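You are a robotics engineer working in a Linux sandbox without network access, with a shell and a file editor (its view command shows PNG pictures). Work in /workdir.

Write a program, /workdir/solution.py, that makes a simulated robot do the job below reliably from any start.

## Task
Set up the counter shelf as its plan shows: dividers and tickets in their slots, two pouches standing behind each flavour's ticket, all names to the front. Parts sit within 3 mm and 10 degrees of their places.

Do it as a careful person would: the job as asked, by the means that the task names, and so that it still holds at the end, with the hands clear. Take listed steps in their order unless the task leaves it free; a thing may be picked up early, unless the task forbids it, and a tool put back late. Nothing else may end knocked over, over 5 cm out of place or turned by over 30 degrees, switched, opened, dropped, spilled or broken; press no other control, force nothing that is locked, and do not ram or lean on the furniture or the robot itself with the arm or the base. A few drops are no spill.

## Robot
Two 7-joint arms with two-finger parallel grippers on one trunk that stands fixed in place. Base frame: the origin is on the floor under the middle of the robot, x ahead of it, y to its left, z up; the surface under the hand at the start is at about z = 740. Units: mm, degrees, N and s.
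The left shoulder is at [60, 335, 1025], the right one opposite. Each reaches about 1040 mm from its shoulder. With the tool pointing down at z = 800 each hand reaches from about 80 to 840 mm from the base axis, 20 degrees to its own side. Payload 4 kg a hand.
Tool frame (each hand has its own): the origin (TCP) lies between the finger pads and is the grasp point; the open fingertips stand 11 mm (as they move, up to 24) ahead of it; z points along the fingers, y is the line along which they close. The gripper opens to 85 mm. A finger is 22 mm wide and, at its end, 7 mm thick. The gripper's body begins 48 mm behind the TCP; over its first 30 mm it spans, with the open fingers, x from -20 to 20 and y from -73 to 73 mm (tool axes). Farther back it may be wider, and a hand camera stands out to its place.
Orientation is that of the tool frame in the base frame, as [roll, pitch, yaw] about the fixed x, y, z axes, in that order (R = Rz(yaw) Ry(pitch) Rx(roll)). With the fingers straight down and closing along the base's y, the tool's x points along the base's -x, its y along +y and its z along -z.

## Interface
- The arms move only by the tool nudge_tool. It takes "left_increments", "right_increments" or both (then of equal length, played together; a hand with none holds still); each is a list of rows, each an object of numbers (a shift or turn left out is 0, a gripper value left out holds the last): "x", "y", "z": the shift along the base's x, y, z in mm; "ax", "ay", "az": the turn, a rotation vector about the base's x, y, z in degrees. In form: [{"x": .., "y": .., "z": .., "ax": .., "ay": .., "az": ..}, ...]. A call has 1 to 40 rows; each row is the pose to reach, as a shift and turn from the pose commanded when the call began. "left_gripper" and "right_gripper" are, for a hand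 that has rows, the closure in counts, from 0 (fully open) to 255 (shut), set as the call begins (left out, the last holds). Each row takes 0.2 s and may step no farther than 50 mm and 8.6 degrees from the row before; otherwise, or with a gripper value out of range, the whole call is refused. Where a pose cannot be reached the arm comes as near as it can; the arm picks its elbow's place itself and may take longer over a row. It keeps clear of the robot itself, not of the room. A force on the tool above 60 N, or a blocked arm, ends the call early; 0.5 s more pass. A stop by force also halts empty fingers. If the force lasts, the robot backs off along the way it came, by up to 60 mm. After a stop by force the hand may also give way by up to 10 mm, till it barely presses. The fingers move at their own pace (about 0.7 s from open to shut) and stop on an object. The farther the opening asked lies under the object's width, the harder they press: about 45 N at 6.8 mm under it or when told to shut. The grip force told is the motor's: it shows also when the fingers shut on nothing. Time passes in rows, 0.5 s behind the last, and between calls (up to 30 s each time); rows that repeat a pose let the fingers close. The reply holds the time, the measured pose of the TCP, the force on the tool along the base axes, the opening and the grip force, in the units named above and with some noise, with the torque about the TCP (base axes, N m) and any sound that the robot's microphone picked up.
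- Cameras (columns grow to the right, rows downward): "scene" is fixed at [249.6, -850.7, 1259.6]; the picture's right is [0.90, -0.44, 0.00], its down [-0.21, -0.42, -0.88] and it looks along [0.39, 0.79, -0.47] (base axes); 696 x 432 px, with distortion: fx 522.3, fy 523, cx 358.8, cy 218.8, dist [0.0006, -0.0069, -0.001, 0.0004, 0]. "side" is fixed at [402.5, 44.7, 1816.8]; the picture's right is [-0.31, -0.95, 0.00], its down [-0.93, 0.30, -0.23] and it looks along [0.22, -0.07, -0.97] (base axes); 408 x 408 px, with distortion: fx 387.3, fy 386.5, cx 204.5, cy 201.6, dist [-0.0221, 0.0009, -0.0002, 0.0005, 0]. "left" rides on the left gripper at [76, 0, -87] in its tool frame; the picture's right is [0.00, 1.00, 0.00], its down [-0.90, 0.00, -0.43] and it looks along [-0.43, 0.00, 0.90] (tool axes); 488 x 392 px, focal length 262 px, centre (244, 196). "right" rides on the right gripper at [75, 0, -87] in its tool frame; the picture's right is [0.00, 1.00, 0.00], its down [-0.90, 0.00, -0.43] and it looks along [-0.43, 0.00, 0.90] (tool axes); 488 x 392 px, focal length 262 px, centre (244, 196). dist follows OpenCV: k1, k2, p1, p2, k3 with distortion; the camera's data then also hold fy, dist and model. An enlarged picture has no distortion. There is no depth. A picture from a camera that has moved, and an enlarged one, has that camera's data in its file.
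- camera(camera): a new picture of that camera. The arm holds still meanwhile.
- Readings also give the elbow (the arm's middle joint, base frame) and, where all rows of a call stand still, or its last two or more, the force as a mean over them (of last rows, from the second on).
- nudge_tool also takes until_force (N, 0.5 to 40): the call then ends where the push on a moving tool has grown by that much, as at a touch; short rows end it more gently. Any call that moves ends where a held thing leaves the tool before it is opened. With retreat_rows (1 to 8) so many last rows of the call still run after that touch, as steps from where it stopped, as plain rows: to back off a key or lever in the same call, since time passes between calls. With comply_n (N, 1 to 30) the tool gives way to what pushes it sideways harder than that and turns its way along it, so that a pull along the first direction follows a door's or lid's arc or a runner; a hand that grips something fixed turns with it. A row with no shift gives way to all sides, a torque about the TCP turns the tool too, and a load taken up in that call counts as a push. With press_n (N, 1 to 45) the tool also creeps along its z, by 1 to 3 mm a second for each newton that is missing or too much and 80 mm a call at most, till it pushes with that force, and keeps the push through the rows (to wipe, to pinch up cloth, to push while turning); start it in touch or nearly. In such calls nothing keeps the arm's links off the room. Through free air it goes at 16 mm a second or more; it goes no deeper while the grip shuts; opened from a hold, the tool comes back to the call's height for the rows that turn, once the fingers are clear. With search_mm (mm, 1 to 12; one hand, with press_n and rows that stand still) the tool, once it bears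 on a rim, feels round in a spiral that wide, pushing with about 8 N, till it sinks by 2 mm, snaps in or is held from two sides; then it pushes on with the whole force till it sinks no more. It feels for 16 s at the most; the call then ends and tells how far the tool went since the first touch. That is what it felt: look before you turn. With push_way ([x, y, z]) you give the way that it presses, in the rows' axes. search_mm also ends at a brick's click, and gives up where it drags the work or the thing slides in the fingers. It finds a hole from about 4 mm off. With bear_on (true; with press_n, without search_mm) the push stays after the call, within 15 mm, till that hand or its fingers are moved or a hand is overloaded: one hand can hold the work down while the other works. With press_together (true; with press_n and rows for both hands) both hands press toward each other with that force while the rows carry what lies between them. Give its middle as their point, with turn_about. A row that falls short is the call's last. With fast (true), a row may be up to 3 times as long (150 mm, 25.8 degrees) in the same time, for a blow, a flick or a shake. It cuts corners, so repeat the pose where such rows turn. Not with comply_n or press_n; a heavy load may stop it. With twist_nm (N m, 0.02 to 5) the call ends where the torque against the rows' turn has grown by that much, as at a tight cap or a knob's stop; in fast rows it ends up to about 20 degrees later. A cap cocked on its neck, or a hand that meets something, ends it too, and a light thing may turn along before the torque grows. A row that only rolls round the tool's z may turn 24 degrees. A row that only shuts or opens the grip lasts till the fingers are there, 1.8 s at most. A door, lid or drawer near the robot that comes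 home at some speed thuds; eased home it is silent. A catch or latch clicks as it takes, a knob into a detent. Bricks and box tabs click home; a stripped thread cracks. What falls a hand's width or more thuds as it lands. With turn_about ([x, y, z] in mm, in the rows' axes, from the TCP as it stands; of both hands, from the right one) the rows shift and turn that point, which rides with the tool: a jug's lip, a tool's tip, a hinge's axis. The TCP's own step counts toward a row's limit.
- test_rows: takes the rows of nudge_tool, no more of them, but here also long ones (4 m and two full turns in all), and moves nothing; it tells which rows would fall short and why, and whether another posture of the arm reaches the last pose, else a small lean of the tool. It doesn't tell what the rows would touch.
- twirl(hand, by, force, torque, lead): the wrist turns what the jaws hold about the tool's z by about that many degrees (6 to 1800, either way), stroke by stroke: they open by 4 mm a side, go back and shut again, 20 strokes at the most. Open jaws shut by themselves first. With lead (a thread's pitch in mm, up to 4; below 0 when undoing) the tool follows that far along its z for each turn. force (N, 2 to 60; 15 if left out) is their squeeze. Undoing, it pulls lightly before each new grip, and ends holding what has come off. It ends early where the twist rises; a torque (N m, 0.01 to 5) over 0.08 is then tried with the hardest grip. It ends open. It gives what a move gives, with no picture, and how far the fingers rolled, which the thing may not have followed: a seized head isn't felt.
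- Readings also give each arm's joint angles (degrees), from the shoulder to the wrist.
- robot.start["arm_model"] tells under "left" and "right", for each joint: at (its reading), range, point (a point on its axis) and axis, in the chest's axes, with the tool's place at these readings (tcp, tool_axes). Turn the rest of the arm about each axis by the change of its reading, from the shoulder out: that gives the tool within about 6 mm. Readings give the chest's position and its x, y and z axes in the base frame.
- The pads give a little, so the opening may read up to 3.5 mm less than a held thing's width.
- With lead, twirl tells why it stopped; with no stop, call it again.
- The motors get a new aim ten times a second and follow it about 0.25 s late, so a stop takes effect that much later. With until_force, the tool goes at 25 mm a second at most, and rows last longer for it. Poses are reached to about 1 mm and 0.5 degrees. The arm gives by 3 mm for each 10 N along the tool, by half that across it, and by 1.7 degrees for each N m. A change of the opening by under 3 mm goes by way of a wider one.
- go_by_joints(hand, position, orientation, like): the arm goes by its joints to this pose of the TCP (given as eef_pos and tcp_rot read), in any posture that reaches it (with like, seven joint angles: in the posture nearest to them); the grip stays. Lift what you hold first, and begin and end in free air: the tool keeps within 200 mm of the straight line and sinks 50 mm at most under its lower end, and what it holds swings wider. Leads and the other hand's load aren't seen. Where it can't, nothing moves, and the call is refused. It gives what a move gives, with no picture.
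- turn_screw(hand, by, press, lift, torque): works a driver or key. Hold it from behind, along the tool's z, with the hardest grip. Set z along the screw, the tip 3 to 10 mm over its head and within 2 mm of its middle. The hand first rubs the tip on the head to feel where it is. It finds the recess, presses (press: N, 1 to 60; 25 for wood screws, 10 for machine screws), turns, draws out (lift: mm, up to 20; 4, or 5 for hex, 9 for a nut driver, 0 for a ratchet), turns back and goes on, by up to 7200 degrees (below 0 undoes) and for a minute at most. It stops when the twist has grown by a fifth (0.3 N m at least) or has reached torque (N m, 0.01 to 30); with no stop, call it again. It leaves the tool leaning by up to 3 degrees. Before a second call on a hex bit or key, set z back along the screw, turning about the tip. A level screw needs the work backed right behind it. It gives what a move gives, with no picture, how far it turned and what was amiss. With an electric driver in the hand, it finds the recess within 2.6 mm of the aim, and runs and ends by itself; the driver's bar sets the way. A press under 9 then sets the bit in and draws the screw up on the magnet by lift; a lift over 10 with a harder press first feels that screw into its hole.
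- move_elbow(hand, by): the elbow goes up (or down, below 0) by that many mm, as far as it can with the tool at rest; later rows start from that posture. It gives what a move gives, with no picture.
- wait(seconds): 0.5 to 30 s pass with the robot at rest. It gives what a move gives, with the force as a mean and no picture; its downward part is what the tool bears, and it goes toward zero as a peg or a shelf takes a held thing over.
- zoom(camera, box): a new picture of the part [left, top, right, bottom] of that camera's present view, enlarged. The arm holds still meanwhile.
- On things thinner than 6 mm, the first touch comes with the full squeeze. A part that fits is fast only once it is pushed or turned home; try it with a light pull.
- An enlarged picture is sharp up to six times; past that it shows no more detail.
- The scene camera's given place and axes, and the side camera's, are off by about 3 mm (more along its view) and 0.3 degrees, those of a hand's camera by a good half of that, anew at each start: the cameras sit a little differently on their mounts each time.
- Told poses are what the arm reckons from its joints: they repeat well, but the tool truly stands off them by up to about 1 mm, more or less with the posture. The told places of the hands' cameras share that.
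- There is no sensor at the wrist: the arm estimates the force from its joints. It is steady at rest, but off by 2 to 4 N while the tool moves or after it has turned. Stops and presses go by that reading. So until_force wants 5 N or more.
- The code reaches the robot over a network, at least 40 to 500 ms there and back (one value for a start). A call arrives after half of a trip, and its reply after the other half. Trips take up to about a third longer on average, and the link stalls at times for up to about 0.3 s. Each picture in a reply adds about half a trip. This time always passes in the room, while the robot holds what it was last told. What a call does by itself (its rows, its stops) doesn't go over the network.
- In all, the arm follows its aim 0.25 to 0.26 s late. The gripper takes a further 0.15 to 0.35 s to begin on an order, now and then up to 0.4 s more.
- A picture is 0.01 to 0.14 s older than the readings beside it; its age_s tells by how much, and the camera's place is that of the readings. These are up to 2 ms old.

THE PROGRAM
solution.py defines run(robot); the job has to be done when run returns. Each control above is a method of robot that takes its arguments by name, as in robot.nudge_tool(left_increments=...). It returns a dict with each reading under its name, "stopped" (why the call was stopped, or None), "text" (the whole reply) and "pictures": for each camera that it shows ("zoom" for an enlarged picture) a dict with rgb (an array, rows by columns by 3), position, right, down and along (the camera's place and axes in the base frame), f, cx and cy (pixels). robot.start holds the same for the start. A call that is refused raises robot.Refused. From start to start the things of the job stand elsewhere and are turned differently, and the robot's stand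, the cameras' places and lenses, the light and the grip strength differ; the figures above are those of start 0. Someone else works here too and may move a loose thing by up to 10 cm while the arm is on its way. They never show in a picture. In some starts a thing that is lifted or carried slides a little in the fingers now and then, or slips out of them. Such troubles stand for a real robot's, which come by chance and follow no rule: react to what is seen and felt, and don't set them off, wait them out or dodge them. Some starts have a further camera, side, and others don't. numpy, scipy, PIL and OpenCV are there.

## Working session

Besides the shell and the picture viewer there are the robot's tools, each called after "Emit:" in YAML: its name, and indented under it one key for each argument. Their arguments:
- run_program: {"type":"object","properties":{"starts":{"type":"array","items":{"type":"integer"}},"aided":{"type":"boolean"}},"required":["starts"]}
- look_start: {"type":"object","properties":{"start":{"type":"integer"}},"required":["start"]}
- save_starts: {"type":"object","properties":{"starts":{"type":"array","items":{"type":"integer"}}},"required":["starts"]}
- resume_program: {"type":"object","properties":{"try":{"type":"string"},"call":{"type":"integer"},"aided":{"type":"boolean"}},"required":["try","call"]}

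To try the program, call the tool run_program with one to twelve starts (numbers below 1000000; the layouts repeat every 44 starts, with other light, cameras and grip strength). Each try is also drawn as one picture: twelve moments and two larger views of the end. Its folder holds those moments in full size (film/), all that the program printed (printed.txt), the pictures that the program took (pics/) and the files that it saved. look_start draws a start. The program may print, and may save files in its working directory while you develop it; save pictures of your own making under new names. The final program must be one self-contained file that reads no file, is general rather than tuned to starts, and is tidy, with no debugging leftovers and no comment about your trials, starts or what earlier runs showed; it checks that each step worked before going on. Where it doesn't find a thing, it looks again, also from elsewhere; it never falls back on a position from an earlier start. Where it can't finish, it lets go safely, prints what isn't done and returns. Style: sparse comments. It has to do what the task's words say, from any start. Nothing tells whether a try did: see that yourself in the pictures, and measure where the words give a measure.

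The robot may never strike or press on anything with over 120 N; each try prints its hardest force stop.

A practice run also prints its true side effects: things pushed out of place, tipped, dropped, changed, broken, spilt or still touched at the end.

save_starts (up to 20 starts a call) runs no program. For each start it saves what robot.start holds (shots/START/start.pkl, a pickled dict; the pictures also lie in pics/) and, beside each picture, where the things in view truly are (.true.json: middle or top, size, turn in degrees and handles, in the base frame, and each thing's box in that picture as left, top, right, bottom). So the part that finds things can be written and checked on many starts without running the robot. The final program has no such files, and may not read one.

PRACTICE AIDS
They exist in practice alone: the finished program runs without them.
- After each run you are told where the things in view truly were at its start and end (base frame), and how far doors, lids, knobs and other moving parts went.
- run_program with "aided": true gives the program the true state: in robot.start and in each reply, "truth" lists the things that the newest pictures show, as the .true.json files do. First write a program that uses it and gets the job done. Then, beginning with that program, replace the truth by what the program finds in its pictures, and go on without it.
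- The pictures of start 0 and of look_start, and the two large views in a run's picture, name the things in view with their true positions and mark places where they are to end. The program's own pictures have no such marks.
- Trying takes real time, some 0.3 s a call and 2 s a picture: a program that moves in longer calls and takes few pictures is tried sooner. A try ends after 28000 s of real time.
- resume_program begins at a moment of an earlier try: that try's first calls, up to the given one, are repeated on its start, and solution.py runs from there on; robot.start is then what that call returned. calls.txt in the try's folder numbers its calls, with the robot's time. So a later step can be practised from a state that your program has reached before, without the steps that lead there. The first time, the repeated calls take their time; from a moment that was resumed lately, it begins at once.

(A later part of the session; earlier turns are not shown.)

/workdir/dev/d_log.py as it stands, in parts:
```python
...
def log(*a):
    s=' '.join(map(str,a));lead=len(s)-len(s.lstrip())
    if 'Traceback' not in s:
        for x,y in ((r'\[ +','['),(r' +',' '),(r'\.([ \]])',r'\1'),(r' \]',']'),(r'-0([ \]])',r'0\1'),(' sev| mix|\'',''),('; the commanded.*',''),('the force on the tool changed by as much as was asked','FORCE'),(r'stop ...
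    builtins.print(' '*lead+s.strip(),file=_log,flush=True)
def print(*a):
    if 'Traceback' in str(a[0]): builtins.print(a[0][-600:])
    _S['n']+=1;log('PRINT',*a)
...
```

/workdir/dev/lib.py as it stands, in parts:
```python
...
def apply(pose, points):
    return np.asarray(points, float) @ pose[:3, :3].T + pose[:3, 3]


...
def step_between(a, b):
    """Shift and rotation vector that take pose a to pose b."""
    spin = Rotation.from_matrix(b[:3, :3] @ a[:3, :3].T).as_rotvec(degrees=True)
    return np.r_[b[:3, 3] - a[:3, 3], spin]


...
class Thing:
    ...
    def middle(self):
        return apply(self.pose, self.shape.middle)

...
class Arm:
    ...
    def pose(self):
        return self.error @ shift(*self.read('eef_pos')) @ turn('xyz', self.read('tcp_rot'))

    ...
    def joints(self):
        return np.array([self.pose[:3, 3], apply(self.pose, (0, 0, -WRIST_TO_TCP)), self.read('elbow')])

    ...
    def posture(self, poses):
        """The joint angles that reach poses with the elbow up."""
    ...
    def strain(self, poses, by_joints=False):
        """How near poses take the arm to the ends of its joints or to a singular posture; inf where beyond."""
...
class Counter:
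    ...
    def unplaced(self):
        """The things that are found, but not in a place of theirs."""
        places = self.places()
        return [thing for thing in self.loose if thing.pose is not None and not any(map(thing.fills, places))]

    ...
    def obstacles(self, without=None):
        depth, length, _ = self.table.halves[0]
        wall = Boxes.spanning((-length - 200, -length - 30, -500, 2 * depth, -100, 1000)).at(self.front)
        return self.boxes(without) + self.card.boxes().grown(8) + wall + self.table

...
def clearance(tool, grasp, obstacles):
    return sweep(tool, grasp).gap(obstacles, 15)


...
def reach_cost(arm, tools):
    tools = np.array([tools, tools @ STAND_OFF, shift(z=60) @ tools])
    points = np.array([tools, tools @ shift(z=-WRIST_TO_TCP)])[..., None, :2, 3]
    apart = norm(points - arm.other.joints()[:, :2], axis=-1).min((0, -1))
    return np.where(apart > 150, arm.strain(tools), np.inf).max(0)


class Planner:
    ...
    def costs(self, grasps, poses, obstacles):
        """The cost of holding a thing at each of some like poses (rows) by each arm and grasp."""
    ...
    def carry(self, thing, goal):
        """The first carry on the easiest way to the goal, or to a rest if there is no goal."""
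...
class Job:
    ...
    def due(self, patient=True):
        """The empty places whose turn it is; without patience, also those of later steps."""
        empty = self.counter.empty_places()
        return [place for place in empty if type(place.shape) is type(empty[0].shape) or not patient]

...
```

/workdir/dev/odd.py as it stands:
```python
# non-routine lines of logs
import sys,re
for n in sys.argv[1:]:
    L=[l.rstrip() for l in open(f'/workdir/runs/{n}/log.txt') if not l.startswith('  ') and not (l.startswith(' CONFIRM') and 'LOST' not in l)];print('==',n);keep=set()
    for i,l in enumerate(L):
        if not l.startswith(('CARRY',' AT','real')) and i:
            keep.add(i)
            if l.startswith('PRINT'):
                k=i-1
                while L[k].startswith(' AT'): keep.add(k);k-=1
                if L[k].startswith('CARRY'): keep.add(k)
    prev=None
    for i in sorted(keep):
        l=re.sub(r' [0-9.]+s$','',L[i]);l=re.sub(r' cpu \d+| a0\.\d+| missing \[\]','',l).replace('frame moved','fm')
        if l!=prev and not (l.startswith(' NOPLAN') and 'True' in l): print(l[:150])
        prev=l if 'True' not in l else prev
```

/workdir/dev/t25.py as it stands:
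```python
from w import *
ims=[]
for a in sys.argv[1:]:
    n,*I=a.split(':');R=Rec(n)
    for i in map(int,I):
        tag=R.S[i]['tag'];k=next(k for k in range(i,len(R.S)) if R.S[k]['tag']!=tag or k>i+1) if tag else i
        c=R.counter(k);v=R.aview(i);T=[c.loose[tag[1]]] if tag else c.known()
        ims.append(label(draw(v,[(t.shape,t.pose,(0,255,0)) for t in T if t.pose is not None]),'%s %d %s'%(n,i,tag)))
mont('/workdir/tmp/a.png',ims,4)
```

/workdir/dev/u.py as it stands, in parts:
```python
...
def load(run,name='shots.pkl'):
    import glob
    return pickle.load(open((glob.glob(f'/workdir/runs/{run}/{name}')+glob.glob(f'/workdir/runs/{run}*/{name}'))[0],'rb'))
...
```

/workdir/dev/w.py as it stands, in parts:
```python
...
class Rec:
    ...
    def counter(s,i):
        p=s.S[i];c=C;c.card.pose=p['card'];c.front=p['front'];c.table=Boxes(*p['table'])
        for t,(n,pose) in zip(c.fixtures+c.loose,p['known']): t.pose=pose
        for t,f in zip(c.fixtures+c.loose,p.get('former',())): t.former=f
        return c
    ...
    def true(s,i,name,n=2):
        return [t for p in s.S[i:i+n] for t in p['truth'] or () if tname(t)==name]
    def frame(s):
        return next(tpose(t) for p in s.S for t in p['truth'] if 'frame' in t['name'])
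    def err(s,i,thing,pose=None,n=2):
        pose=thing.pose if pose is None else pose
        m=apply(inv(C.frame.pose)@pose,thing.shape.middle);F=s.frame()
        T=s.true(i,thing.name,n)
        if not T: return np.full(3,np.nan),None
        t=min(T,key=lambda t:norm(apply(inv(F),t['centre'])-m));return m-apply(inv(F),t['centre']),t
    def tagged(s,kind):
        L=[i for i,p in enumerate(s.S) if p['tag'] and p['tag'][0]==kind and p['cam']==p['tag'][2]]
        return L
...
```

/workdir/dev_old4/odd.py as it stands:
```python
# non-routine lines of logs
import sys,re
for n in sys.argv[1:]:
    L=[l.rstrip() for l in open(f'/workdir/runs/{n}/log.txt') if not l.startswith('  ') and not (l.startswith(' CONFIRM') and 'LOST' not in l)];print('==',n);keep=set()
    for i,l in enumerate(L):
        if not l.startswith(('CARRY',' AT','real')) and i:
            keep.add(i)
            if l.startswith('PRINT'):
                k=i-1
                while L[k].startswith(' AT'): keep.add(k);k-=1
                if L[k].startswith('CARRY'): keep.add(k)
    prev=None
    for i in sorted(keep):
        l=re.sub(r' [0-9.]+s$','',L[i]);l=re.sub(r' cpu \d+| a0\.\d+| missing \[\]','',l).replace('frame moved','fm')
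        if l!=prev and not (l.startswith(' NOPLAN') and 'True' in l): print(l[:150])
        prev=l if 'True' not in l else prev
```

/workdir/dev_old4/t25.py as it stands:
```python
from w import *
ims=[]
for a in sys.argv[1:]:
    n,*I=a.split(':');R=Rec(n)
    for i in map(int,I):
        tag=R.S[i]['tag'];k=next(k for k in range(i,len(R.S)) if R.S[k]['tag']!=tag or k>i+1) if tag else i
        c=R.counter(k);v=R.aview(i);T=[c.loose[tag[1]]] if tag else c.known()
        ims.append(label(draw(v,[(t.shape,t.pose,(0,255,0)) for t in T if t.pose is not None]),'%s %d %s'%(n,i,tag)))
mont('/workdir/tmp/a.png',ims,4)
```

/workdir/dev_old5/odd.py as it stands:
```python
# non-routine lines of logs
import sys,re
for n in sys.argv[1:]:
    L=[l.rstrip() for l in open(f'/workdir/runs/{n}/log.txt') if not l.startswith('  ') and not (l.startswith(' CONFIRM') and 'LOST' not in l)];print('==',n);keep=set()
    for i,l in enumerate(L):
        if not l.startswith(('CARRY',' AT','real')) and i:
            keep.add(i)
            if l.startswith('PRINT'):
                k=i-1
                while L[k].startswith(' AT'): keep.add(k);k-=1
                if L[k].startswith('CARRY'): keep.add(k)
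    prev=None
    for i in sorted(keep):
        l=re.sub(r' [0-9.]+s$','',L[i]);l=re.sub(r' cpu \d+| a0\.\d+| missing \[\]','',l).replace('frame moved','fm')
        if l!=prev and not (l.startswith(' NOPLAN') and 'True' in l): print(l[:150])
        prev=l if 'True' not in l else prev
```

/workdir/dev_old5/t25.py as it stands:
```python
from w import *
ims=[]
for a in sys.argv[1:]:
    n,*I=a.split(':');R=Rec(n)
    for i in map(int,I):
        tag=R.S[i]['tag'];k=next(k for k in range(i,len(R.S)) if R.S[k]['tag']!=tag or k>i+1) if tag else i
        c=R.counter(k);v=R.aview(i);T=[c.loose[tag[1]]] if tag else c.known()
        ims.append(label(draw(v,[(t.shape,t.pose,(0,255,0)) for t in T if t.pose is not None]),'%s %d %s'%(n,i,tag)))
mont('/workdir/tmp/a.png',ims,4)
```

```bash
cd /workdir/dev; cat >> w.py <<'E'
class FRobot:
    Refused=KeyError
    def __init__(s,start): s.start=start
def job(R,i):
    J=Job(FRobot(R.start));J.rig.reading={**R.start,**R.S[i]['reading']};J.counter=J.planner.counter=R.counter(i)
    for a in J.arms: a.aim=a.pose
    return J
def show(c,k): return k and '%s %s w%d %s to %s up %s $%.1f'%(k.thing.name,k.arm.name,k.grasp.width,k.grasp.tool[:3,2],apply(inv(c.frame.pose)@k.target,k.thing.shape.middle).round(),k.target[2,:3],k.cost)
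E
cat > t51.py <<'E'
from w import *
R=Rec(sys.argv[1]);J=job(R,int(sys.argv[2]));c=J.counter;P=J.planner
for t in c.unplaced():
    if t.name!=sys.argv[3]: continue
    print(t.name,apply(inv(c.frame.pose),t.middle()),t.pose[2,:3])
    G=t.shape.grasps;ob=c.obstacles(t);s=P.costs(G,[t.pose],ob)[0].reshape(2,-1)
    for pl in c.due(False):
        if pl.shape is not t.shape: continue
        print(' ',show(c,P.carry(t,pl.pose)))
    e=np.min([P.costs(G,[pl.pose@tw],ob)[0].reshape(2,-1) for tw in t.shape.twins for pl in c.due(False) if pl.shape is t.shape],0)
    for k,g in enumerate(G):
        tool=t.pose@g.tool
        if np.isfinite(e[:,k]).any() and tool[2,2]<-.5: print('   ',g.tool[:3,3].round(),g.tool[:3,2],'start',s[:,k],'gap %.1f'%clearance(tool,g,ob),'reach',np.array([reach_cost(a,tool) for a in J.arms]),'end',e[:,k])
    if len(sys.argv)>4: break
E
python3 t51.py 015_start15 222 divider 1
```

```text
divider [ -37.13 -152.43   59.  ] [ 1. -0.  0.]Traceback (most recent call last):
  File "/workdir/dev/t51.py", line 7, in <module>
    for pl in c.due(False):
              ^^^^^
AttributeError: 'Counter' object has no attribute 'due'
```

```bash
cd /workdir/dev; sed -i 's/c\.due/J.due/g' t51.py; python3 t51.py 015_start15 222 divider 1
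```

```text
divider [ -37.13 -152.43   59.  ] [ 1. -0.  0.]
  None
  None
    [14.  0. 43.] [-0.5  -0.   -0.87] start [inf inf] gap 15.0 reach [inf inf] end [1.21 1.47]
    [19.  0. 40.] [-0.64 -0.   -0.77] start [inf inf] gap 15.0 reach [inf inf] end [1.76 2.93]
    [22.  0. 37.] [-0.77 -0.   -0.64] start [inf inf] gap 15.0 reach [inf inf] end [1.99 2.82]
    [22.  0. -1.] [-0.77 -0.    0.64] start [inf inf] gap 15.0 reach [inf inf] end [1.99 2.82]
    [19.  0. -4.] [-0.64 -0.    0.77] start [inf inf] gap 15.0 reach [inf inf] end [1.76 2.93]
    [51.  0. 43.] [-0.5  -0.   -0.87] start [inf inf] gap 15.0 reach [inf inf] end [2.37 3.12]
    [56.  0. 40.] [-0.64 -0.   -0.77] start [inf inf] gap 15.0 reach [inf inf] end [4.02 5.13]
    [56.  0. -4.] [-0.64 -0.    0.77] start [inf inf] gap 15.0 reach [inf inf] end [4.02 5.13]
```

```bash
cd /workdir/dev; cat > t52.py <<'E'
from w import *
R=Rec('015_start15')
for i in (211,222):
    J=job(R,i);c=J.counter;P=J.planner
    print(i,[a.joints().round() for a in J.arms])
t=[t for t in c.unplaced() if t.name=='divider'][0]
for g in t.shape.grasps:
    tool=t.pose@g.tool
    if g.width==3 and tool[2,2]<-.1 and abs(g.tool[2,2])>.6 and tool[0,2]>0 and abs(g.tool[0,3])>30: print(tool[:3,3].round(),tool[:3,2],tool[:3,0],*[a.posture(tool).round() for a in J.arms],np.array([a.strain(tool) for a in J.arms]))
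E
python3 t52.py
```

```text
211 [array([[ 525.,  120., 1010.],
       [ 406.,  246., 1266.],
       [ 150.,  314., 1436.]]), array([[ 524., -161., 1010.],
       [ 405., -287., 1267.],
       [ 144., -324., 1437.]])]
222 [array([[ 479.,  289., 1140.],
       [ 349.,  434., 1381.],
       [  58.,  335., 1446.]]), array([[ 479., -306., 1140.],
       [ 349., -452., 1380.],
       [  63., -337., 1446.]])]
[569.  17. 841.] [ 0.98 -0.01 -0.17] [-0.17  0.   -0.98] [ 57.  64.   0. 116. 124.  80.  -0.] [ 60.  64.  -0. 110. 119.  77.   5.] [inf inf]
[569.  17. 841.] [ 0.98 -0.01 -0.17] [ 0.17 -0.    0.98] [ 57.  64.   0. 116. 124.  80. 180.] [  60.   64.   -0.  110.  119.   77. -175.] [inf inf]
[569.  17. 845.] [ 0.94 -0.01 -0.34] [-0.34  0.   -0.94] [ 55.  55.   0. 118. 123.  66.   6.] [ 58.  56.  -0. 111. 117.  64.  12.] [inf inf]
[569.  17. 845.] [ 0.94 -0.01 -0.34] [ 0.34 -0.    0.94] [  55.   55.    0.  118.  123.   66. -174.] [  58.   56.   -0.  111.  117.   64. -168.] [inf inf]
[571.  17. 850.] [ 0.87 -0.01 -0.5 ] [-0.5   0.   -0.87] [ 52.  48.   0. 116. 119.  51.  16.] [ 55.  49.  -0. 110. 111.  50.  22.] [inf inf]
[571.  17. 850.] [ 0.87 -0.01 -0.5 ] [ 0.5  -0.    0.87] [  52.   48.    0.  116.  119.   51. -164.] [  55.   49.   -0.  110.  111.   50. -158.] [ inf 1.79]
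[573.  17. 855.] [ 0.77 -0.01 -0.64] [-0.64  0.01 -0.77] [ 49.  42.   0. 112. 107.  37.  33.] [ 52.  44.  -0. 106.  98.  38.  40.] [inf inf]
[573.  17. 855.] [ 0.77 -0.01 -0.64] [ 0.64 -0.01  0.77] [  49.   42.    0.  112.  107.   37. -147.] [  52.   44.   -0.  106.   98.   38. -140.] [1.2  0.76]
[577.  17. 858.] [ 0.64 -0.01 -0.77] [-0.77  0.01 -0.64] [ 45.  39.   0. 105.  81.  27.  63.] [48. 42. -0. 99. 73. 30. 69.] [inf inf]
[577.  17. 858.] [ 0.64 -0.01 -0.77] [ 0.77 -0.01  0.64] [  45.   39.    0.  105.   81.   27. -117.] [  48.   42.   -0.   99.   73.   30. -111.] [0.89 0.61]
```

```bash
cd /workdir/dev; python3 odd.py 015_start16 | cut -c1-135 | tail -62
```

```text
CARRY aloo pouch l w68 [0 26 -97] to [-135 -20 66] $0.5
 AT 732 [170.4 -348.7 52.2] ERR [2.4 1.3 0.2] y150 t0/0 e0.57 c0.33 o0.1
PRINT TESTDROP from [108 -283 129]
 FIND 738+24 aloo pouch [234.8 -357.1 11.8] up [0 -99 -14] ERR [1.8 1.9 0.8] y160 t98/98 e0.65 c0.50 o0.1
 FIND 738+24 divider [-27.3 -152.5 26] ERR [4.7 -1.5 0] y-90 t12/0 e0.64 c0.27 a2.86 o0.2
SURVEY 736-762 t2638 fm 0.2
 NOPLAN gathiya pouch False None
 FIND 764+24 aloo pouch [234.6 -357.2 11.8] up [0 -99 -14] ERR [1.6 1.8 0.8] y160 t98/98 e0.64 c0.49 o0.1
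 FIND 764+24 gathiya pouch [52.7 26.4 45.5] up [-10 -96 25] ERR [-1.3 -0.6 -0.5] y179 t75/75 e0.84 c0.51 a3.07 o0.2
 FIND 764+24 pudina pouch [364.7 -112.8 13.7] up [0 -99 -14] ERR [0.7 4.2 -1.3] y-91 t97/98 e0.62 c0.39 a1.12 o0.1
 FIND 764+24 ratlami pouch [-286.6 -32 14.2] up [0 99 -15] ERR [-0.6 -1 -0.8] y-162 t98/99 e0.76 c0.74 a1.61 o0.2
 FIND 764+24 gathiya pouch [-80.5 -289.4 52.2] ERR [2.5 -0.4 0.2] y-91 t0/0 e0.57 c0.07 o0.1
 FIND 764+24 divider [92.7 9.3 32] ERR [1.7 0.3 0] y-90 t6/0 e0.87 c-0.21 a1.51 o0.0
 FIND 764+24 divider [-27.3 -152.4 26] ERR [4.7 -1.4 0] y-90 t12/0 e0.66 c0.28 a2.85 o0.2
SURVEY 762-788 t2702 fm 0.3
 NOPLAN gathiya pouch False None
 FIND 790+24 aloo pouch [235.2 -356.9 11.8] up [0 -99 -14] ERR [2.2 2.1 0.8] y160 t98/98 e0.62 c0.48 o0.1
 FIND 790+24 gathiya pouch [52.8 26.4 45.6] up [-10 -96 25] ERR [-1.2 -0.6 -0.4] y179 t75/75 e0.84 c0.46 a3.07 o0.2
 FIND 790+24 pudina pouch [365 -112.4 13.7] up [0 -99 -14] ERR [1 4.6 -1.3] y-91 t97/98 e0.61 c0.37 a1.11 o0.1
 FIND 790+24 ratlami pouch [-286.6 -32.2 14.3] up [0 99 -15] ERR [-0.6 -1.2 -0.7] y-162 t98/99 e0.77 c0.75 a1.59 o0.2
 FIND 790+24 gathiya pouch [-80.2 -289.5 52.2] ERR [2.8 -0.5 0.2] y-91 t0/0 e0.56 c0.07 o0.1
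 FIND 790+24 divider [-27.2 -152.5 26] ERR [4.8 -1.5 0] y-90 t12/0 e0.65 c0.29 a2.85 o0.2
SURVEY 788-814 t2778 fm 0.6
 NOPLAN gathiya pouch False None
CARRY ratlami pouch l w64 [0 -94 -34] to [-260 -292 52] $9.3
 AT 898 [-286.2 -34.4 14.3] up [0 99 -15] ERR [-0.2 -3.4 -0.7] y-162 t98/99 e0.67 c0.81 o0.2
PRINT left hand: row 37: the arm was blocked (upper arm on something outside)
SURVEY 910-924 t3187 fm 0.4
 NOPLAN gathiya pouch False None
 FIND 926+24 gathiya pouch [52.9 26.3 45.6] up [-10 -96 25] ERR [-1.1 -0.7 -0.4] y179 t75/75 e0.84 c0.45 a3.09 o0.2
 FIND 926+24 pudina pouch [365 -113.2 13.7] up [0 -99 -14] ERR [1 3.8 -1.3] y-91 t97/98 e0.61 c0.38 a1.12 o0.1
 FIND 926+24 ratlami pouch [-260.2 -352.1 9.3] up [0 99 -15] ERR [1.8 -3.1 -1.7] y-10 t98/99 e0.80 c0.76 a1.19 o0.2
 FIND 926+24 gathiya pouch [-80.8 -289.4 52.2] ERR [2.2 -0.4 0.2] y-91 t0/0 e0.55 c0.06 o0.1
 FIND 926+24 divider [-27.3 -152.5 26] ERR [4.7 -1.5 0] y-90 t12/0 e0.65 c0.27 a2.93 o0.2
SURVEY 924-950 t3231 fm 0.7
 NOPLAN gathiya pouch False None
 FIND 952+24 gathiya pouch [52.8 26.3 45.6] up [-10 -96 25] ERR [-1.2 -0.7 -0.4] y179 t75/75 e0.84 c0.45 a3.08 o0.2
 FIND 952+24 pudina pouch [365.4 -112.2 13.7] up [0 -99 -14] ERR [1.4 4.8 -1.3] y-91 t97/98 e0.60 c0.39 a1.13 o0.1
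 FIND 952+24 ratlami pouch [-259.6 -352.2 9.4] up [-3 99 -14] ERR [2.4 -3.2 -1.6] y-10 t98/98 e0.83 c0.77 a1.21 o0.2
 FIND 952+24 gathiya pouch [-80.4 -289.6 52.2] ERR [2.6 -0.6 0.2] y-91 t0/0 e0.56 c0.07 o0.1
 FIND 952+24 divider [-27.1 -152.5 26] ERR [4.9 -1.5 0] y-90 t12/0 e0.65 c0.27 a2.86 o0.2
SURVEY 950-976 t3307 fm 0.7
 NOPLAN gathiya pouch False None
SURVEY 1048-1062 t3645 fm 0.3
 NOPLAN gathiya pouch False None
 FIND 1064+24 gathiya pouch [52.6 26.6 45.2] up [-10 -96 25] ERR [-1.4 -0.4 -0.8] y179 t75/76 e0.84 c0.41 a2.39 o0.2
 FIND 1064+24 gathiya pouch [-80.8 -289.5 52.2] ERR [2.2 -0.5 0.2] y-91 t0/0 e0.58 c0.04 o0.1
 FIND 1064+24 divider [-27.3 -152.5 26] ERR [4.7 -1.5 0] y-90 t12/0 e0.65 c0.26 a2.88 o0.2
SURVEY 1062-1088 t3691 fm 0.5
 NOPLAN gathiya pouch False None
 FIND 1090+24 gathiya pouch [52.6 26.6 45.2] up [-11 -96 25] ERR [-1.4 -0.4 -0.8] y179 t75/76 e0.84 c0.42 a2.38 o0.2
 FIND 1090+24 gathiya pouch [-81 -289.4 52.2] ERR [2 -0.4 0.2] y-91 t0/0 e0.55 c0.03 o0.1
 FIND 1090+24 divider [-27.3 -152.4 26] ERR [4.7 -1.4 0] y-90 t12/0 e0.66 c0.26 a2.90 o0.2
SURVEY 1088-1114 t3765 fm 0.1
 NOPLAN gathiya pouch False None
 FIND 1116+24 divider [-27.4 -152.5 26] ERR [4.6 -1.5 0] y-90 t12/0 e0.65 c0.25 a2.88 o0.2
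 FIND 1116+36 gathiya pouch [52.5 26.5 45.3] up [-11 -96 25] ERR [-1.5 -0.5 -0.7] y179 t75/76 e0.84 c0.40 a3.14 o0.2
 FIND 1116+36 gathiya pouch [-81.6 -289.3 52.2] ERR [1.4 -0.3 0.2] y-91 t0/0 e0.59 c0.19 a1.48 o0.1
SURVEY 1114-1152 t3911 fm 0.1
PRINT not done: divider
PRINT not done: gathiya pouch
VERDICT worst 90.0 3 bad: divider
```

```bash
cd /workdir/dev; python3 odd.py 015_start21 | cut -c1-135 | grep -v "^SURVEY.*[0-9]$"
```

```text
== 015_start21
CARRY aloo pouch r w68 [0 42 -91] to [-135 29 66] $3.1
 AT 130 [372.8 -12.7 56.2] ERR [-0.2 1.3 0.2] y-122 t0/0 e0.52 c0.41 o0.1
PRINT TESTDROP from [343 -14 240]
 FIND 136+24 aloo pouch [363.9 135.2 11.8] up [0 -99 -14] ERR [-1.1 -0.8 0.8] y-93 t98/98 e0.70 c0.60 o0.1
CARRY aloo pouch l w58 [0 98 17] to [85 -287 12] up [0 -99 -14] $11.1
 AT 160 [-381.4 -118.3 15.8] up [0 -99 -14] ERR [-0.4 0.7 0.8] y-86 t98/98 e0.67 c0.67 o0.1
PRINT TESTDROP from [-326 -167 120]
 FIND 166+24 aloo pouch [-377 -136 15.8] up [0 -99 -14] ERR [1 -2 0.8] y-98 t98/98 e0.78 c0.73 a1.47 o0.1
CARRY aloo pouch r w65 [0 91 -42] to [-135 29 66] $3.3
 AT 202 [-164.4 -349.4 9] up [-1 -99 -15] ERR [1.6 -1.4 -2] y-131 t98/99 e0.75 c0.61 o0.2
PRINT the aloo pouch needs another grasp
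CARRY gathiya pouch r w68 [0 0 -100] to [-74 -288 52] $4.4
 AT 256 [280.7 -13.3 56.2] ERR [-0.3 2.7 0.2] y82 t0/0 e0.64 c0.52 o0.1
PRINT TESTDROP from [-11 -239 200]
 FIND 262+24 gathiya pouch [77.8 -331.2 9.3] up [-2 99 -15] ERR [1.8 0.8 -0.7] y-90 t100/98 e0.66 c0.50 a1.22 o0.2
REFUSED go_by_joints it found no way there; nothing moved
CARRY pudina pouch l w68 [0 0 -100] to [-75 -287 52] $4.6
 AT 310 [-376.3 -0.5 56.3] ERR [-0.3 -0.5 0.3] y96 t0/0 e0.48 c0.43 o0.1
PRINT TESTDROP from [-76 -287 158]
 FIND 316+24 pudina pouch [-43 -396.3 9.7] up [0 -99 -14] ERR [0 -0.3 -1.3] y140 t97/98 e0.64 c0.26 o0.1
CARRY ratlami pouch r w64 [0 -94 -34] to [-165 -348 52] $7.7
 AT 400 [283.2 -133.5 12.9] up [0 99 -13] ERR [0.2 -0.5 -2.1] y85 t98/98 e0.79 c0.77 o0.2
PRINT TESTDROP from [64 -232 121]
 FIND 406+24 ratlami pouch [61.6 -223.3 18.3] up [-1 100 10] ERR [1.6 0.7 -0.7] y135 t85/84 e0.79 c0.80 a2.60 o0.2
CARRY pudina pouch r w68 [0 9 -100] to [135 -20 66] $1.2
 AT 502 [-166.3 -346.8 52.3] ERR [-0.3 0.2 0.3] y48 t0/0 e0.51 c0.45 o0.1
PRINT TESTDROP from [120 -37 240]
 FIND 508+24 pudina pouch [16.1 -93.4 17.6] up [33 94 -11] ERR [2.1 0.6 -0.4] y-179 t96/97 e0.61 c0.65 a3.89 o0.2
CARRY ratlami ticket l w3 [0 0 -100] to [-45 -56 32] $0.8
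 AT 544 [-39.2 -59.5 32] ERR [6.8 -1.5 0] y-90 t7/0 e0.57 c0.15 o0.0
PRINT the ratlami ticket doesnt go in
CARRY ratlami ticket l w3 [9 0 -100] to [116 -174 26] $2.6
PRINT the ratlami ticket doesnt go in
 CONFIRM 610+12 gathiya ticket LOST [45 -58 32] y-90 t7 e0.74 c0.63 a1.29 o2.0
SURVEY 608-646 t2674 fm 0.4 missing [gathiya ticket]
 NOPLAN pudina pouch False None
SURVEY 658-696 t2867 fm 0.7 missing [gathiya ticket]
 NOPLAN pudina pouch False None
 FIND 698+24 gathiya ticket [45.8 -58.9 32] ERR [0.8 -0.9 0] y-90 t7/0 e0.76 c0.39 a1.70 o0.0
 FIND 698+24 pudina pouch [16.4 -93.5 17] up [31 94 -12] ERR [2.4 0.5 0] y-179 t96/97 e0.63 c0.68 a3.95 o0.2
 CONFIRM 698+36 gathiya ticket LOST [45 -58 32] y-90 t7 e0.78 c0.55 a1.89 o2.0
 FIND 698+36 ratlami pouch [-253.5 -349.5 52.3] ERR [2.5 -0.5 -0.7] y109 t0/0 e0.49 c0.24 a1.03 o0.1
SURVEY 696-734 t3026 fm 0.6 missing [gathiya ticket]
 NOPLAN pudina pouch False None
 FIND 736+24 gathiya ticket [46 -58.9 32] ERR [1 -0.9 0] y-90 t7/0 e0.77 c0.41 a1.70 o0.0
 FIND 736+24 pudina pouch [16.3 -93.4 17.1] up [32 94 -12] ERR [2.3 0.6 0.1] y-179 t96/97 e0.63 c0.67 a3.98 o0.2
 CONFIRM 736+36 gathiya ticket LOST [45 -58 32] y-90 t7 e0.79 c0.56 a1.88 o2.0
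 FIND 736+36 ratlami pouch [-253.4 -349 52.3] ERR [2.6 0 -0.7] y109 t0/0 e0.48 c0.24 a1.03 o0.1
SURVEY 734-772 t3184 fm 0.8 missing [gathiya ticket]
 NOPLAN pudina pouch False None
SURVEY 796-834 t3426 fm 0.6 missing [gathiya ticket]
 NOPLAN pudina pouch False None
 FIND 836+24 gathiya ticket [46.1 -58.7 32] ERR [1.1 -0.7 0] y-90 t7/0 e0.75 c0.40 a1.71 o0.0
 FIND 836+24 pudina pouch [16.2 -93.4 17.1] up [32 94 -12] ERR [2.2 0.6 0.1] y-179 t96/97 e0.62 c0.66 a3.93 o0.2
 NOPLAN pudina pouch False None
 NOPLAN pudina pouch False None
 FIND 888+24 pudina pouch [16.3 -93.6 16.9] up [30 95 -11] ERR [2.3 0.4 -0.1] y-179 t96/96 e0.63 c0.66 a3.95 o0.2
 NOPLAN pudina pouch False None
 FIND 914+24 pudina pouch [16.4 -93.6 16.5] up [28 95 -10] ERR [2.4 0.4 -0.5] y-179 t96/96 e0.63 c0.68 a4.06 o0.2
 NOPLAN pudina pouch False None
 FIND 940+24 pudina pouch [16.3 -93.6 17.2] up [30 95 -12] ERR [2.3 0.4 0.2] y-179 t96/97 e0.63 c0.64 a3.94 o0.2
PRINT not done: pudina pouch
VERDICT worst 47.8 1 bad: pudina pouch
```

```bash
cd /workdir/dev; python3 odd.py 015_start16 | cut -c1-135 | grep -v "^SURVEY" | head -30;  python3 t25.py 015_start16:1090:1092:1093:1098 015_start21:914:918:919:924; grep -B3 "upper arm" ../runs/015_start16/log.txt | head -4 | cut -c1-200
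```

```text
== 015_start16
CARRY ratlami pouch l w68 [0 42 -91] to [-45 29 66] $2.5
 AT 126 [-272.7 -2.3 56.3] ERR [1.3 -2.3 -0.7] y-100 t0/0 e0.52 c0.11 o0.1
PRINT TESTDROP from [-146 12 240]
 FIND 132+24 ratlami pouch [-275.3 -44.6 17.4] up [12 99 -8] ERR [-0.3 -0.6 -0.6] y-148 t94/95 e0.76 c0.64 a1.62 o0.3
CARRY ratlami pouch r w58 [0 -98 17] to [-170 -351 13] up [0 99 -14] $14.6
 AT 156 [268.4 -109 16.7] up [0 99 -14] ERR [1.4 1 1.7] y81 t98/98 e0.67 c0.75 o0.1
PRINT TESTDROP from [-141 -351 93]
 FIND 162+24 ratlami pouch [-54.6 -304.6 9.9] up [0 99 -14] ERR [2.4 -0.6 -1.1] y46 t98/98 e0.86 c0.87 a1.59 o0.2
CARRY gathiya pouch r w68 [0 34 -94] to [45 29 66] $1.1
 AT 222 [-79.6 -289.7 52.2] ERR [1.4 -0.7 0.2] y27 t0/0 e0.71 c0.64 o0.1
PRINT TESTDROP from [45 26 200]
CARRY gathiya pouch l w66 [0 82 -57] to [45 29 66] $2.3
 AT 288 [45.2 18.2 72.7] up [1 -26 97] ERR [-0.8 0.2 -0.3] y-93 t14/15 e0.83 c0.48 o0.2
PRINT TESTDROP from [45 20 160]
 FIND 294+36 gathiya pouch [31.9 9.7 59] up [-1 -74 67] ERR [-1.1 -0.3 0] y-86 t47/48 e0.85 c0.35 a4.57 o0.2
CARRY gathiya pouch l w66 [0 82 -57] to [45 29 66] $2.3
 AT 354 [43 18.3 72.7] up [1 -25 97] ERR [0 0.3 -0.3] y-91 t13/14 e0.83 c0.49 o0.2
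PRINT the gathiya pouch sits wrongly in the fingers
REFUSED go_by_joints it found no way there; nothing moved
PRINT no way for the left hand
REFUSED go_by_joints it found no way there; nothing moved
PRINT no way for the left hand
CARRY divider r w3 [17 0 -98] to [0 9 32] $2.8
 AT 410 [-4.2 9 32] ERR [-2.2 -1 0] y-90 t6/0 e0.82 c-0.01 o0.4
PRINT right hand: row 9: FORCE
 FIND 426+24 gathiya pouch [52 26.3 45.8] up [-10 -96 25] ERR [-2 -0.7 -0.2] y179 t75/76 e0.82 c0.48 a3.24 o0.2
 NOPLAN gathiya pouch False None
 CONFIRM 452+24 divider LOST [-35 -151 26] y-90 t0 [91 9 32] y-90 t6 [-90 9 32] y-90 t0 e0.40 c-0.40 a2.69 o0.0
 FIND 452+24 divider [-34 -152 26] ERR [1 -1 0] y-90 t0/0 e0.86 c0.69 a2.77 o0.0
    3114.5 l n {until_force: 12} [716 222.5 768] q [-4 60 -2 69 -36 49 -82] E 422 361 F [1 -2 0] w 75.2 0.1
    3116.0 l n {left_gripper: 83} [716 222.4 768.1] q [-4 60 -2 69 -36 48 -82] E 422 361 F [1 -1 0] w 64.3 24.6
    3117.8 l n {until_force: 15} [715.9 222.5 792.9] q [-4 58 -1 69 -36 51 -84] E 414 358 F [1 0 -1] w 64.3 24.8
    3126.7 l n [489.9 199.1 860.9] q [-36 75 -55 76 -2 79 96] E 381 576 F [4 -3 2] w 64.3 24.8 the left upper arm leant on something, up to 66 N hardest press of base, trunk or arm so far: 66 N stops 
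```

View /workdir/tmp/a.png

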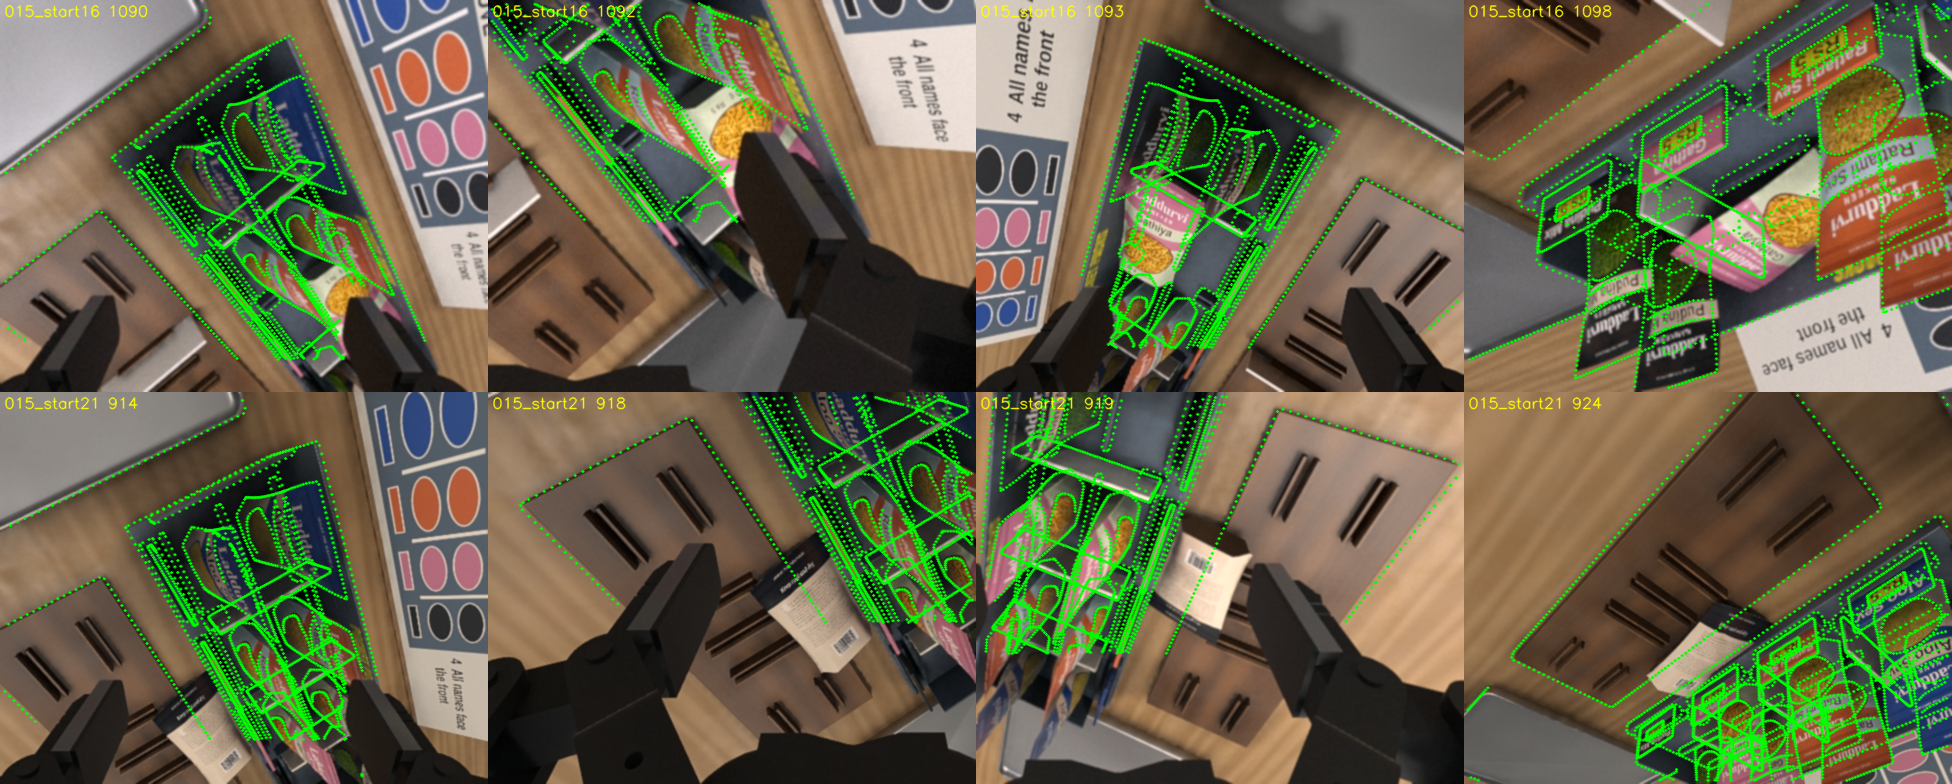

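```bash
cd /workdir/dev; cat > t53.py <<'E'
import re,glob,sys,numpy as np
for f in sorted(glob.glob('/workdir/runs/%s*/log.txt'%sys.argv[1])):
    prev={}
    for l in open(f):
        m=re.match(r' +([\d.]+) ([lr]) (\w) .*?\[(.*?)\] q \[(.*?)\] E (\S+) (\S+)',l)
        if not m: continue
        q=np.array(m[5].split(),int);h=m[2];p=np.array(m[4].split(),float).round()
        if h in prev and abs(q[2])>30 and abs(q[2]-prev[h][0][2])>20: print(f[18:25],h,m[3],prev[h][1],prev[h][0],'->',p,q,'E',m[6],m[7])
        prev[h]=q,p
E
python3 t53.py 015 | head -40; grep -h -A1 -B2 REFUSED ../runs/015*/log.txt | cut -c1-260 | head -30
```

```text
start11 l n [456. 164. 857.] [  7  39  -2  94 -21  64 139] -> [766.  31. 980.] [ 39  55  38  42 -23  66 -15] E 333 118
start11 r n [461.  -2. 858.] [ 22  41  -4  89 -27  56 113] -> [766. -60. 911.] [ 41  56  42  55 -30  54 -10] E 330 -103
start11 l n [501. 233. 788.] [ 42  40  12 122  76  24  36] -> [408. -81. 867.] [  1  74 -49  68 -14  74 115] E 464 329
start11 r n [ 634. -189.  796.] [ 11  66  -1  43  -4  88 -17] -> [406. 237. 859.] [  4  92 -68  72 -13  45 110] E 481 -313
start11 r n [405. -84. 790.] [36 53 -2 79  3 75  2] -> [409. 150. 862.] [  8  82 -56  57 -11  77 110] E 474 -281
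start11 r n [ 628. -285.  793.] [ 4 64  0 49 -1 85 -2] -> [406. 237. 860.] [  4  91 -67  72 -14  44 110] E 481 -312
start12 l n [420. -85. 788.] [ 33  54  -2  79 -29  59 -56] -> [ 618. -167.  851.] [ 89  75  61  78   6  19 -82] E 78 -77
start12 l n [489.  28. 798.] [35 62  0 55  0 87 -1] -> [708. -74. 980.] [ 72  53  48  81  30  17 -80] E 174 10
start12 l n [585. 362. 795.] [-4 61 -1 56  0 85 -1] -> [402.  55. 860.] [  91   72   39   80   23   83 -132] E 62 -71
start12 r n [ 586. -305.  795.] [ 0 66  0 49 -3 93 -6] -> [361. 149. 862.] [  4  83 -62  69  -6  67 107] E 476 -308
start12 l n [586. 251. 795.] [ 8 62  0 55 -2 86 -3] -> [402.  54. 861.] [  92   73   42   79   20   82 -130] E 54 -73
start12 l n [410.  69. 858.] [ 22  32  -1 105 -26  49 116] -> [670. -75. 980.] [ 50  54  38  40 -21  74 -29] E 286 70
start12 r n [ 578. -401.  793.] [-6 61  0 58  3 84  7] -> [403. -80. 860.] [  92   71   41   85   22   79 -132] E 55 69
start13 l g [ 426.  173. 1010.] [   6   -1    0  126  -40   35 -111] -> [ 386.  460. 1078.] [-20  -1  33 113 -39  70 122] E 54 334
start13 l g [ 426.  173. 1009.] [   6   -1   -1  126  -40   35 -112] -> [ 386.  460. 1078.] [-22  -1  32 113 -38  70 121] E 53 334
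start13 r n [412.  37. 858.] [ 40  36  -2  95 -11  45  71] -> [673. -17. 912.] [ 41  54  32  50 -22  72 -18] E 323 -109
start13 l n [535. 412. 795.] [-9 60 -1 63  3 85  3] -> [ 305. -125.  862.] [ -1  81 -64  85  -4  56 107] E 475 346
start13 l n [ 292. -134.  858.] [63 39 -1 87  1 54 80] -> [629. 164. 913.] [ 32  47  34  65 -26  75   1] E 327 170
start13 r n [ 513. -261.  792.] [ 5 57 -1 70 -3 82 -8] -> [304. 197. 863.] [  8  83 -64  76  -5  56 104] E 473 -279
start13 l n [535. 301. 795.] [ 4 59  0 65  0 84  0] -> [318. -98. 863.] [ -1  76 -58  84  -9  60 102] E 466 345
start13 l g [ 426.  173. 1010.] [   6   -1    0  126  -39   35 -112] -> [ 386.  460. 1078.] [-21  -1  32 113 -39  70 122] E 53 334
start13 l g [ 427.  173. 1010.] [   5   -1   -1  126  -40   35 -112] -> [ 386.  460. 1078.] [-22  -1  32 113 -38  71 121] E 54 334
start13 l n [378. 121. 787.] [  1  44  -5 118 -50  44 -28] -> [614. -16. 940.] [ 88  55  64 107   6  -3 -63] E 80 -16
start13 r n [ 513. -358.  792.] [-2 56 -1 71  4 80  4] -> [305. 197. 862.] [  8  83 -65  75  -4  56 104] E 474 -280
start14 r n [541. -28. 818.] [  53   43    8  103   56   29 -110] -> [494. -52. 914.] [-34  59 -65 107  -7  27 -92] E 351 -541
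start14 r n [599.  -2. 821.] [ 45  48   5  85  33  37 -80] -> [494. -88. 914.] [-32  49 -48 107 -36  37 -63] E 325 -503
start14 l n [465. -49. 867.] [  75   53    2  112   95   66 -151] -> [542. -30. 900.] [ 24  66 -33  31  17 103 -42] E 411 179
start15 l n [753. -40. 826.] [ 36  59   4  60  23  34 -50] -> [459. -86. 860.] [ 27  52 -39  72  33  67  62] E 355 186
start15 l n [ 423. -130.  789.] [  73   73    3   47   38   91 -132] -> [595. -35. 919.] [  -3   51  -39   77  -11   44 -104] E 384 353
start16 r n [448. -18. 789.] [ 23  51  -1  84 -27  61 -51] -> [409.  93. 862.] [ -1  84 -62  64  -3  76 108] E 478 -345
start16 r n [460.   9. 858.] [ 27  39  -3  90 -23  51 101] -> [729. -98. 940.] [ 33  50  31  54 -24  65   8] E 337 -158
start16 l n [632. 200. 794.] [12 68  1 41 -3 91 -8] -> [466.  25. 860.] [-23  85 -57  78 -15  68 119] E 443 498
start16 r n [ 751. -104.  838.] [ 21  54   1  65   9  40 -22] -> [409.  93. 900.] [ -1  80 -62  65  -6  77 107] E 473 -347
start16 r n [400. 100. 858.] [ 39  44  -2  80 -21  60 109] -> [ 772. -118.  981.] [ 31  53  38  43 -26  70  -8] E 354 -159
start16 l n [ 765. -118.  846.] [ 57  66  29  63  45  22 -91] -> [ 767. -117.  843.] [  72   81   60   69   45   10 -119] E 196 -64
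start16 l n [394. 101. 805.] [ 97  86  13 131 -88 -76 -39] -> [ 394.  100. 1030.] [  58   48  -37  145  -88 -117   -8] E 233 70
start16 r n [600. -64. 826.] [ -5  67  -2  84 -77  76 153] -> [ 773. -207.  940.] [ 21  60  44  34 -38  84   1] E 406 -204
start16 l n [634. 310. 795.] [ 1 64  0 48 -2 86 -5] -> [ 405. -225.  940.] [  2  79 -63  77 -26  46 112] E 472 321
start16 r n [ 384. -314.  788.] [-35  38  -9 134 -65  30 -19] -> [716.  65. 900.] [  78   69   61   86 -148   -3   82] E 154 54
start16 l n [716. 222. 793.] [ -4  58  -1  69 -36  51 -84] -> [490. 199. 861.] [-36  75 -55  76  -2  79  96] E 381 576
    TEST left hand would fall short: row 4, 5 (row 4: joint 6, 7 at its end (1 is at the shoulder); short by 21.0 mm and 1.0 degrees; another posture of the arm reaches the last pose)
    1361.6 l n [766.7 -117.5 991.1] q [69 63 50 69 46 18 -101] E 201 -19 F [-3 -1 1] w 65.6 25.2
REFUSED go_by_joints it found no way there; nothing moved
PRINT no way for the left hand
--
    TEST left hand would fall short: row 4, 5 (row 4: joint 6, 7 at its end (1 is at the shoulder); short by 94.0 mm and 6.0 degrees; another posture of the arm reaches the last pose)
    TEST left hand would fall short: row 4, 5 (row 4: the arm would meet the robots body; short by 55.0 mm and 3.0 degrees; another posture of the arm reaches the last pose)
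REFUSED go_by_joints it found no way there; nothing moved
PRINT no way for the left hand
--
CARRY gathiya pouch l w64 [0 -94 -34] to [-75 -287 52] $10.2
    1227.1 l n {left_gripper: 29} [455.2 270.4 1152.2] q [-11 -1 5 97 -33 74 -69] E 55 335 F [-1 1 0] w 75.3 0.0
REFUSED go_by_joints it found no way there; nothing moved
    1233.0 l n [614.9 248.3 821.2] q [5 72 -10 30 6 106 -6] E 458 299 F [-1 0 1] w 75.3 0.0Exception ignored on flushing sys.stdout:
BrokenPipeError: [Errno 32] Broken pipe
```

```bash
cd /workdir/dev; cat > t54.py <<'E'
from w import *
for n in sys.argv[1:]:
    R=Rec(n);F=R.frame();seen=[]
    for p in R.S:
        f=p['known'][0][1]
        if f is not None and (not seen or abs(seen[-1]-f).max()>1e-6): seen.append(f)
    print(n,'frame est-true',*[step_between(F,f)[[0,1,5]] for f in seen[:4]])
    rows=[]
    for i in R.tagged('at'):
        if i+2>=len(R.S): continue
        k=R.S[i]['tag'][1];t=R.counter(i+2).loose[k]
        if t.pose is None or t.pose[2,2]<.999: continue
        e,tr=R.err(i,t)
        if tr and norm(e)<6: rows.append((*t.middle()[:2],*(t.middle()-tr['centre'])[:2],R.S[i]['cam']=='left'))
    r=np.array(rows)
    for s in (1,0):
        q=r[r[:,4]==s];A=np.c_[np.ones(len(q)),(q[:,:2]-F[:2,3])/100]
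        print('   ','left ' if s else 'right',len(q),'ex',np.linalg.lstsq(A,q[:,2],rcond=None)[0],'ey',np.linalg.lstsq(A,q[:,3],rcond=None)[0])
E
python3 t54.py 015_start{11,12,13,16,17,20,21}; python3 - <<'E'
import json,glob
for n in (13,17,16):
    f=sorted(glob.glob(f'/workdir/shots/{n}/pics/*scene.true.json'))[0];T=json.load(open(f));T=T if isinstance(T,list) else T.get('things',T)
    print([t for t in T if 'frame' in t['name']])
E
```

```text
015_start11 frame est-true [-2.69  0.95  0.69] [-1.22  0.59  0.21] [-0.95  0.66  0.08] [-0.92  0.98  0.21]
    left  12 ex [-0.93 -0.13 -0.41] ey [1.3  0.33 0.17]
    right 12 ex [-0.    0.16 -0.08] ey [1.02 0.62 0.09]
015_start12 frame est-true [-2.81 -0.12 -0.16] [-1.72  0.84  0.16] [-1.81  0.99  0.2 ] [-1.61  1.1   0.19]
    left  11 ex [-0.92  0.31 -0.04] ey [0.4  0.32 0.15]
    right 9 ex [-1.15 -0.06  0.1 ] ey [ 0.49  0.11 -0.09]
015_start13 frame est-true [-1.4   0.41  0.14] [-1.62 -0.5  -0.66] [-1.27 -1.31 -0.84] [-1.63 -1.22 -0.8 ]
    left  10 ex [-1.24 -0.57  0.18] ey [ 0.02 -0.11 -0.09]
    right 10 ex [-1.29 -0.22  0.34] ey [-0.07 -0.05  0.04]
015_start16 frame est-true [-1.22 -0.26  0.14] [-0.41  1.18 -0.52] [-0.37 -0.93 -0.54] [-0.33 -0.89 -0.56]
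    left  15 ex [-0.73 -0.2  -0.1 ] ey [-0.74  0.01  0.07]
    right 15 ex [-0.35 -0.01  0.23] ey [0.35 0.17 0.02]
015_start17 frame est-true [-4.63 -1.4  -0.05] [0.05 0.95 0.56] [0.04 1.06 0.62] [-0.19  0.89  0.62]
    left  8 ex [ 0.41  0.6  -1.02] ey [ 0.43  0.4  -0.76]
    right 12 ex [-0.3   0.08 -0.34] ey [ 0.62 -0.16 -0.3 ]
015_start20 frame est-true [-3.55  0.88  0.19] [-1.36  0.85  0.27] [-1.24  0.67  0.26] [-1.17  0.57  0.27]
    left  9 ex [-0.76 -0.03 -0.22] ey [ 0.87 -0.14 -0.13]
    right 13 ex [-0.76 -0.45 -0.2 ] ey [1.19 0.26 0.23]
015_start21 frame est-true [-4.43 -0.11  0.16] [-0.75  0.41 -0.22] [-0.82 -0.02 -0.11] [-0.65 -0.16 -0.23]
    left  20 ex [-0.43 -0.31 -0.01] ey [-0.23 -0.07 -0.01]
    right 7 ex [-0.81 -0.1   0.4 ] ey [ 0.49 -0.23 -0.42]
[{'name': 'counter shelf frame', 'centre': [648.0, 30.0, 777.0], 'size': [366.0, 128.0, 75.0], 'yaw': -90.0, 'tilt': 0, 'foot_top_z': [740.0, 815.0], 'box': [293, 205, 434, 285]}]
[{'name': 'counter shelf frame', 'centre': [748.0, -20.0, 777.0], 'size': [366.0, 128.0, 75.0], 'yaw': -90.0, 'tilt': 0, 'foot_top_z': [740.0, 815.0], 'box': [291, 176, 474, 304]}]
[{'name': 'counter shelf frame', 'centre': [748.0, -70.0, 777.0], 'size': [366.0, 128.0, 75.0], 'yaw': -90.0, 'tilt': 0, 'foot_top_z': [740.0, 815.0], 'box': [296, 193, 441, 287]}]
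```

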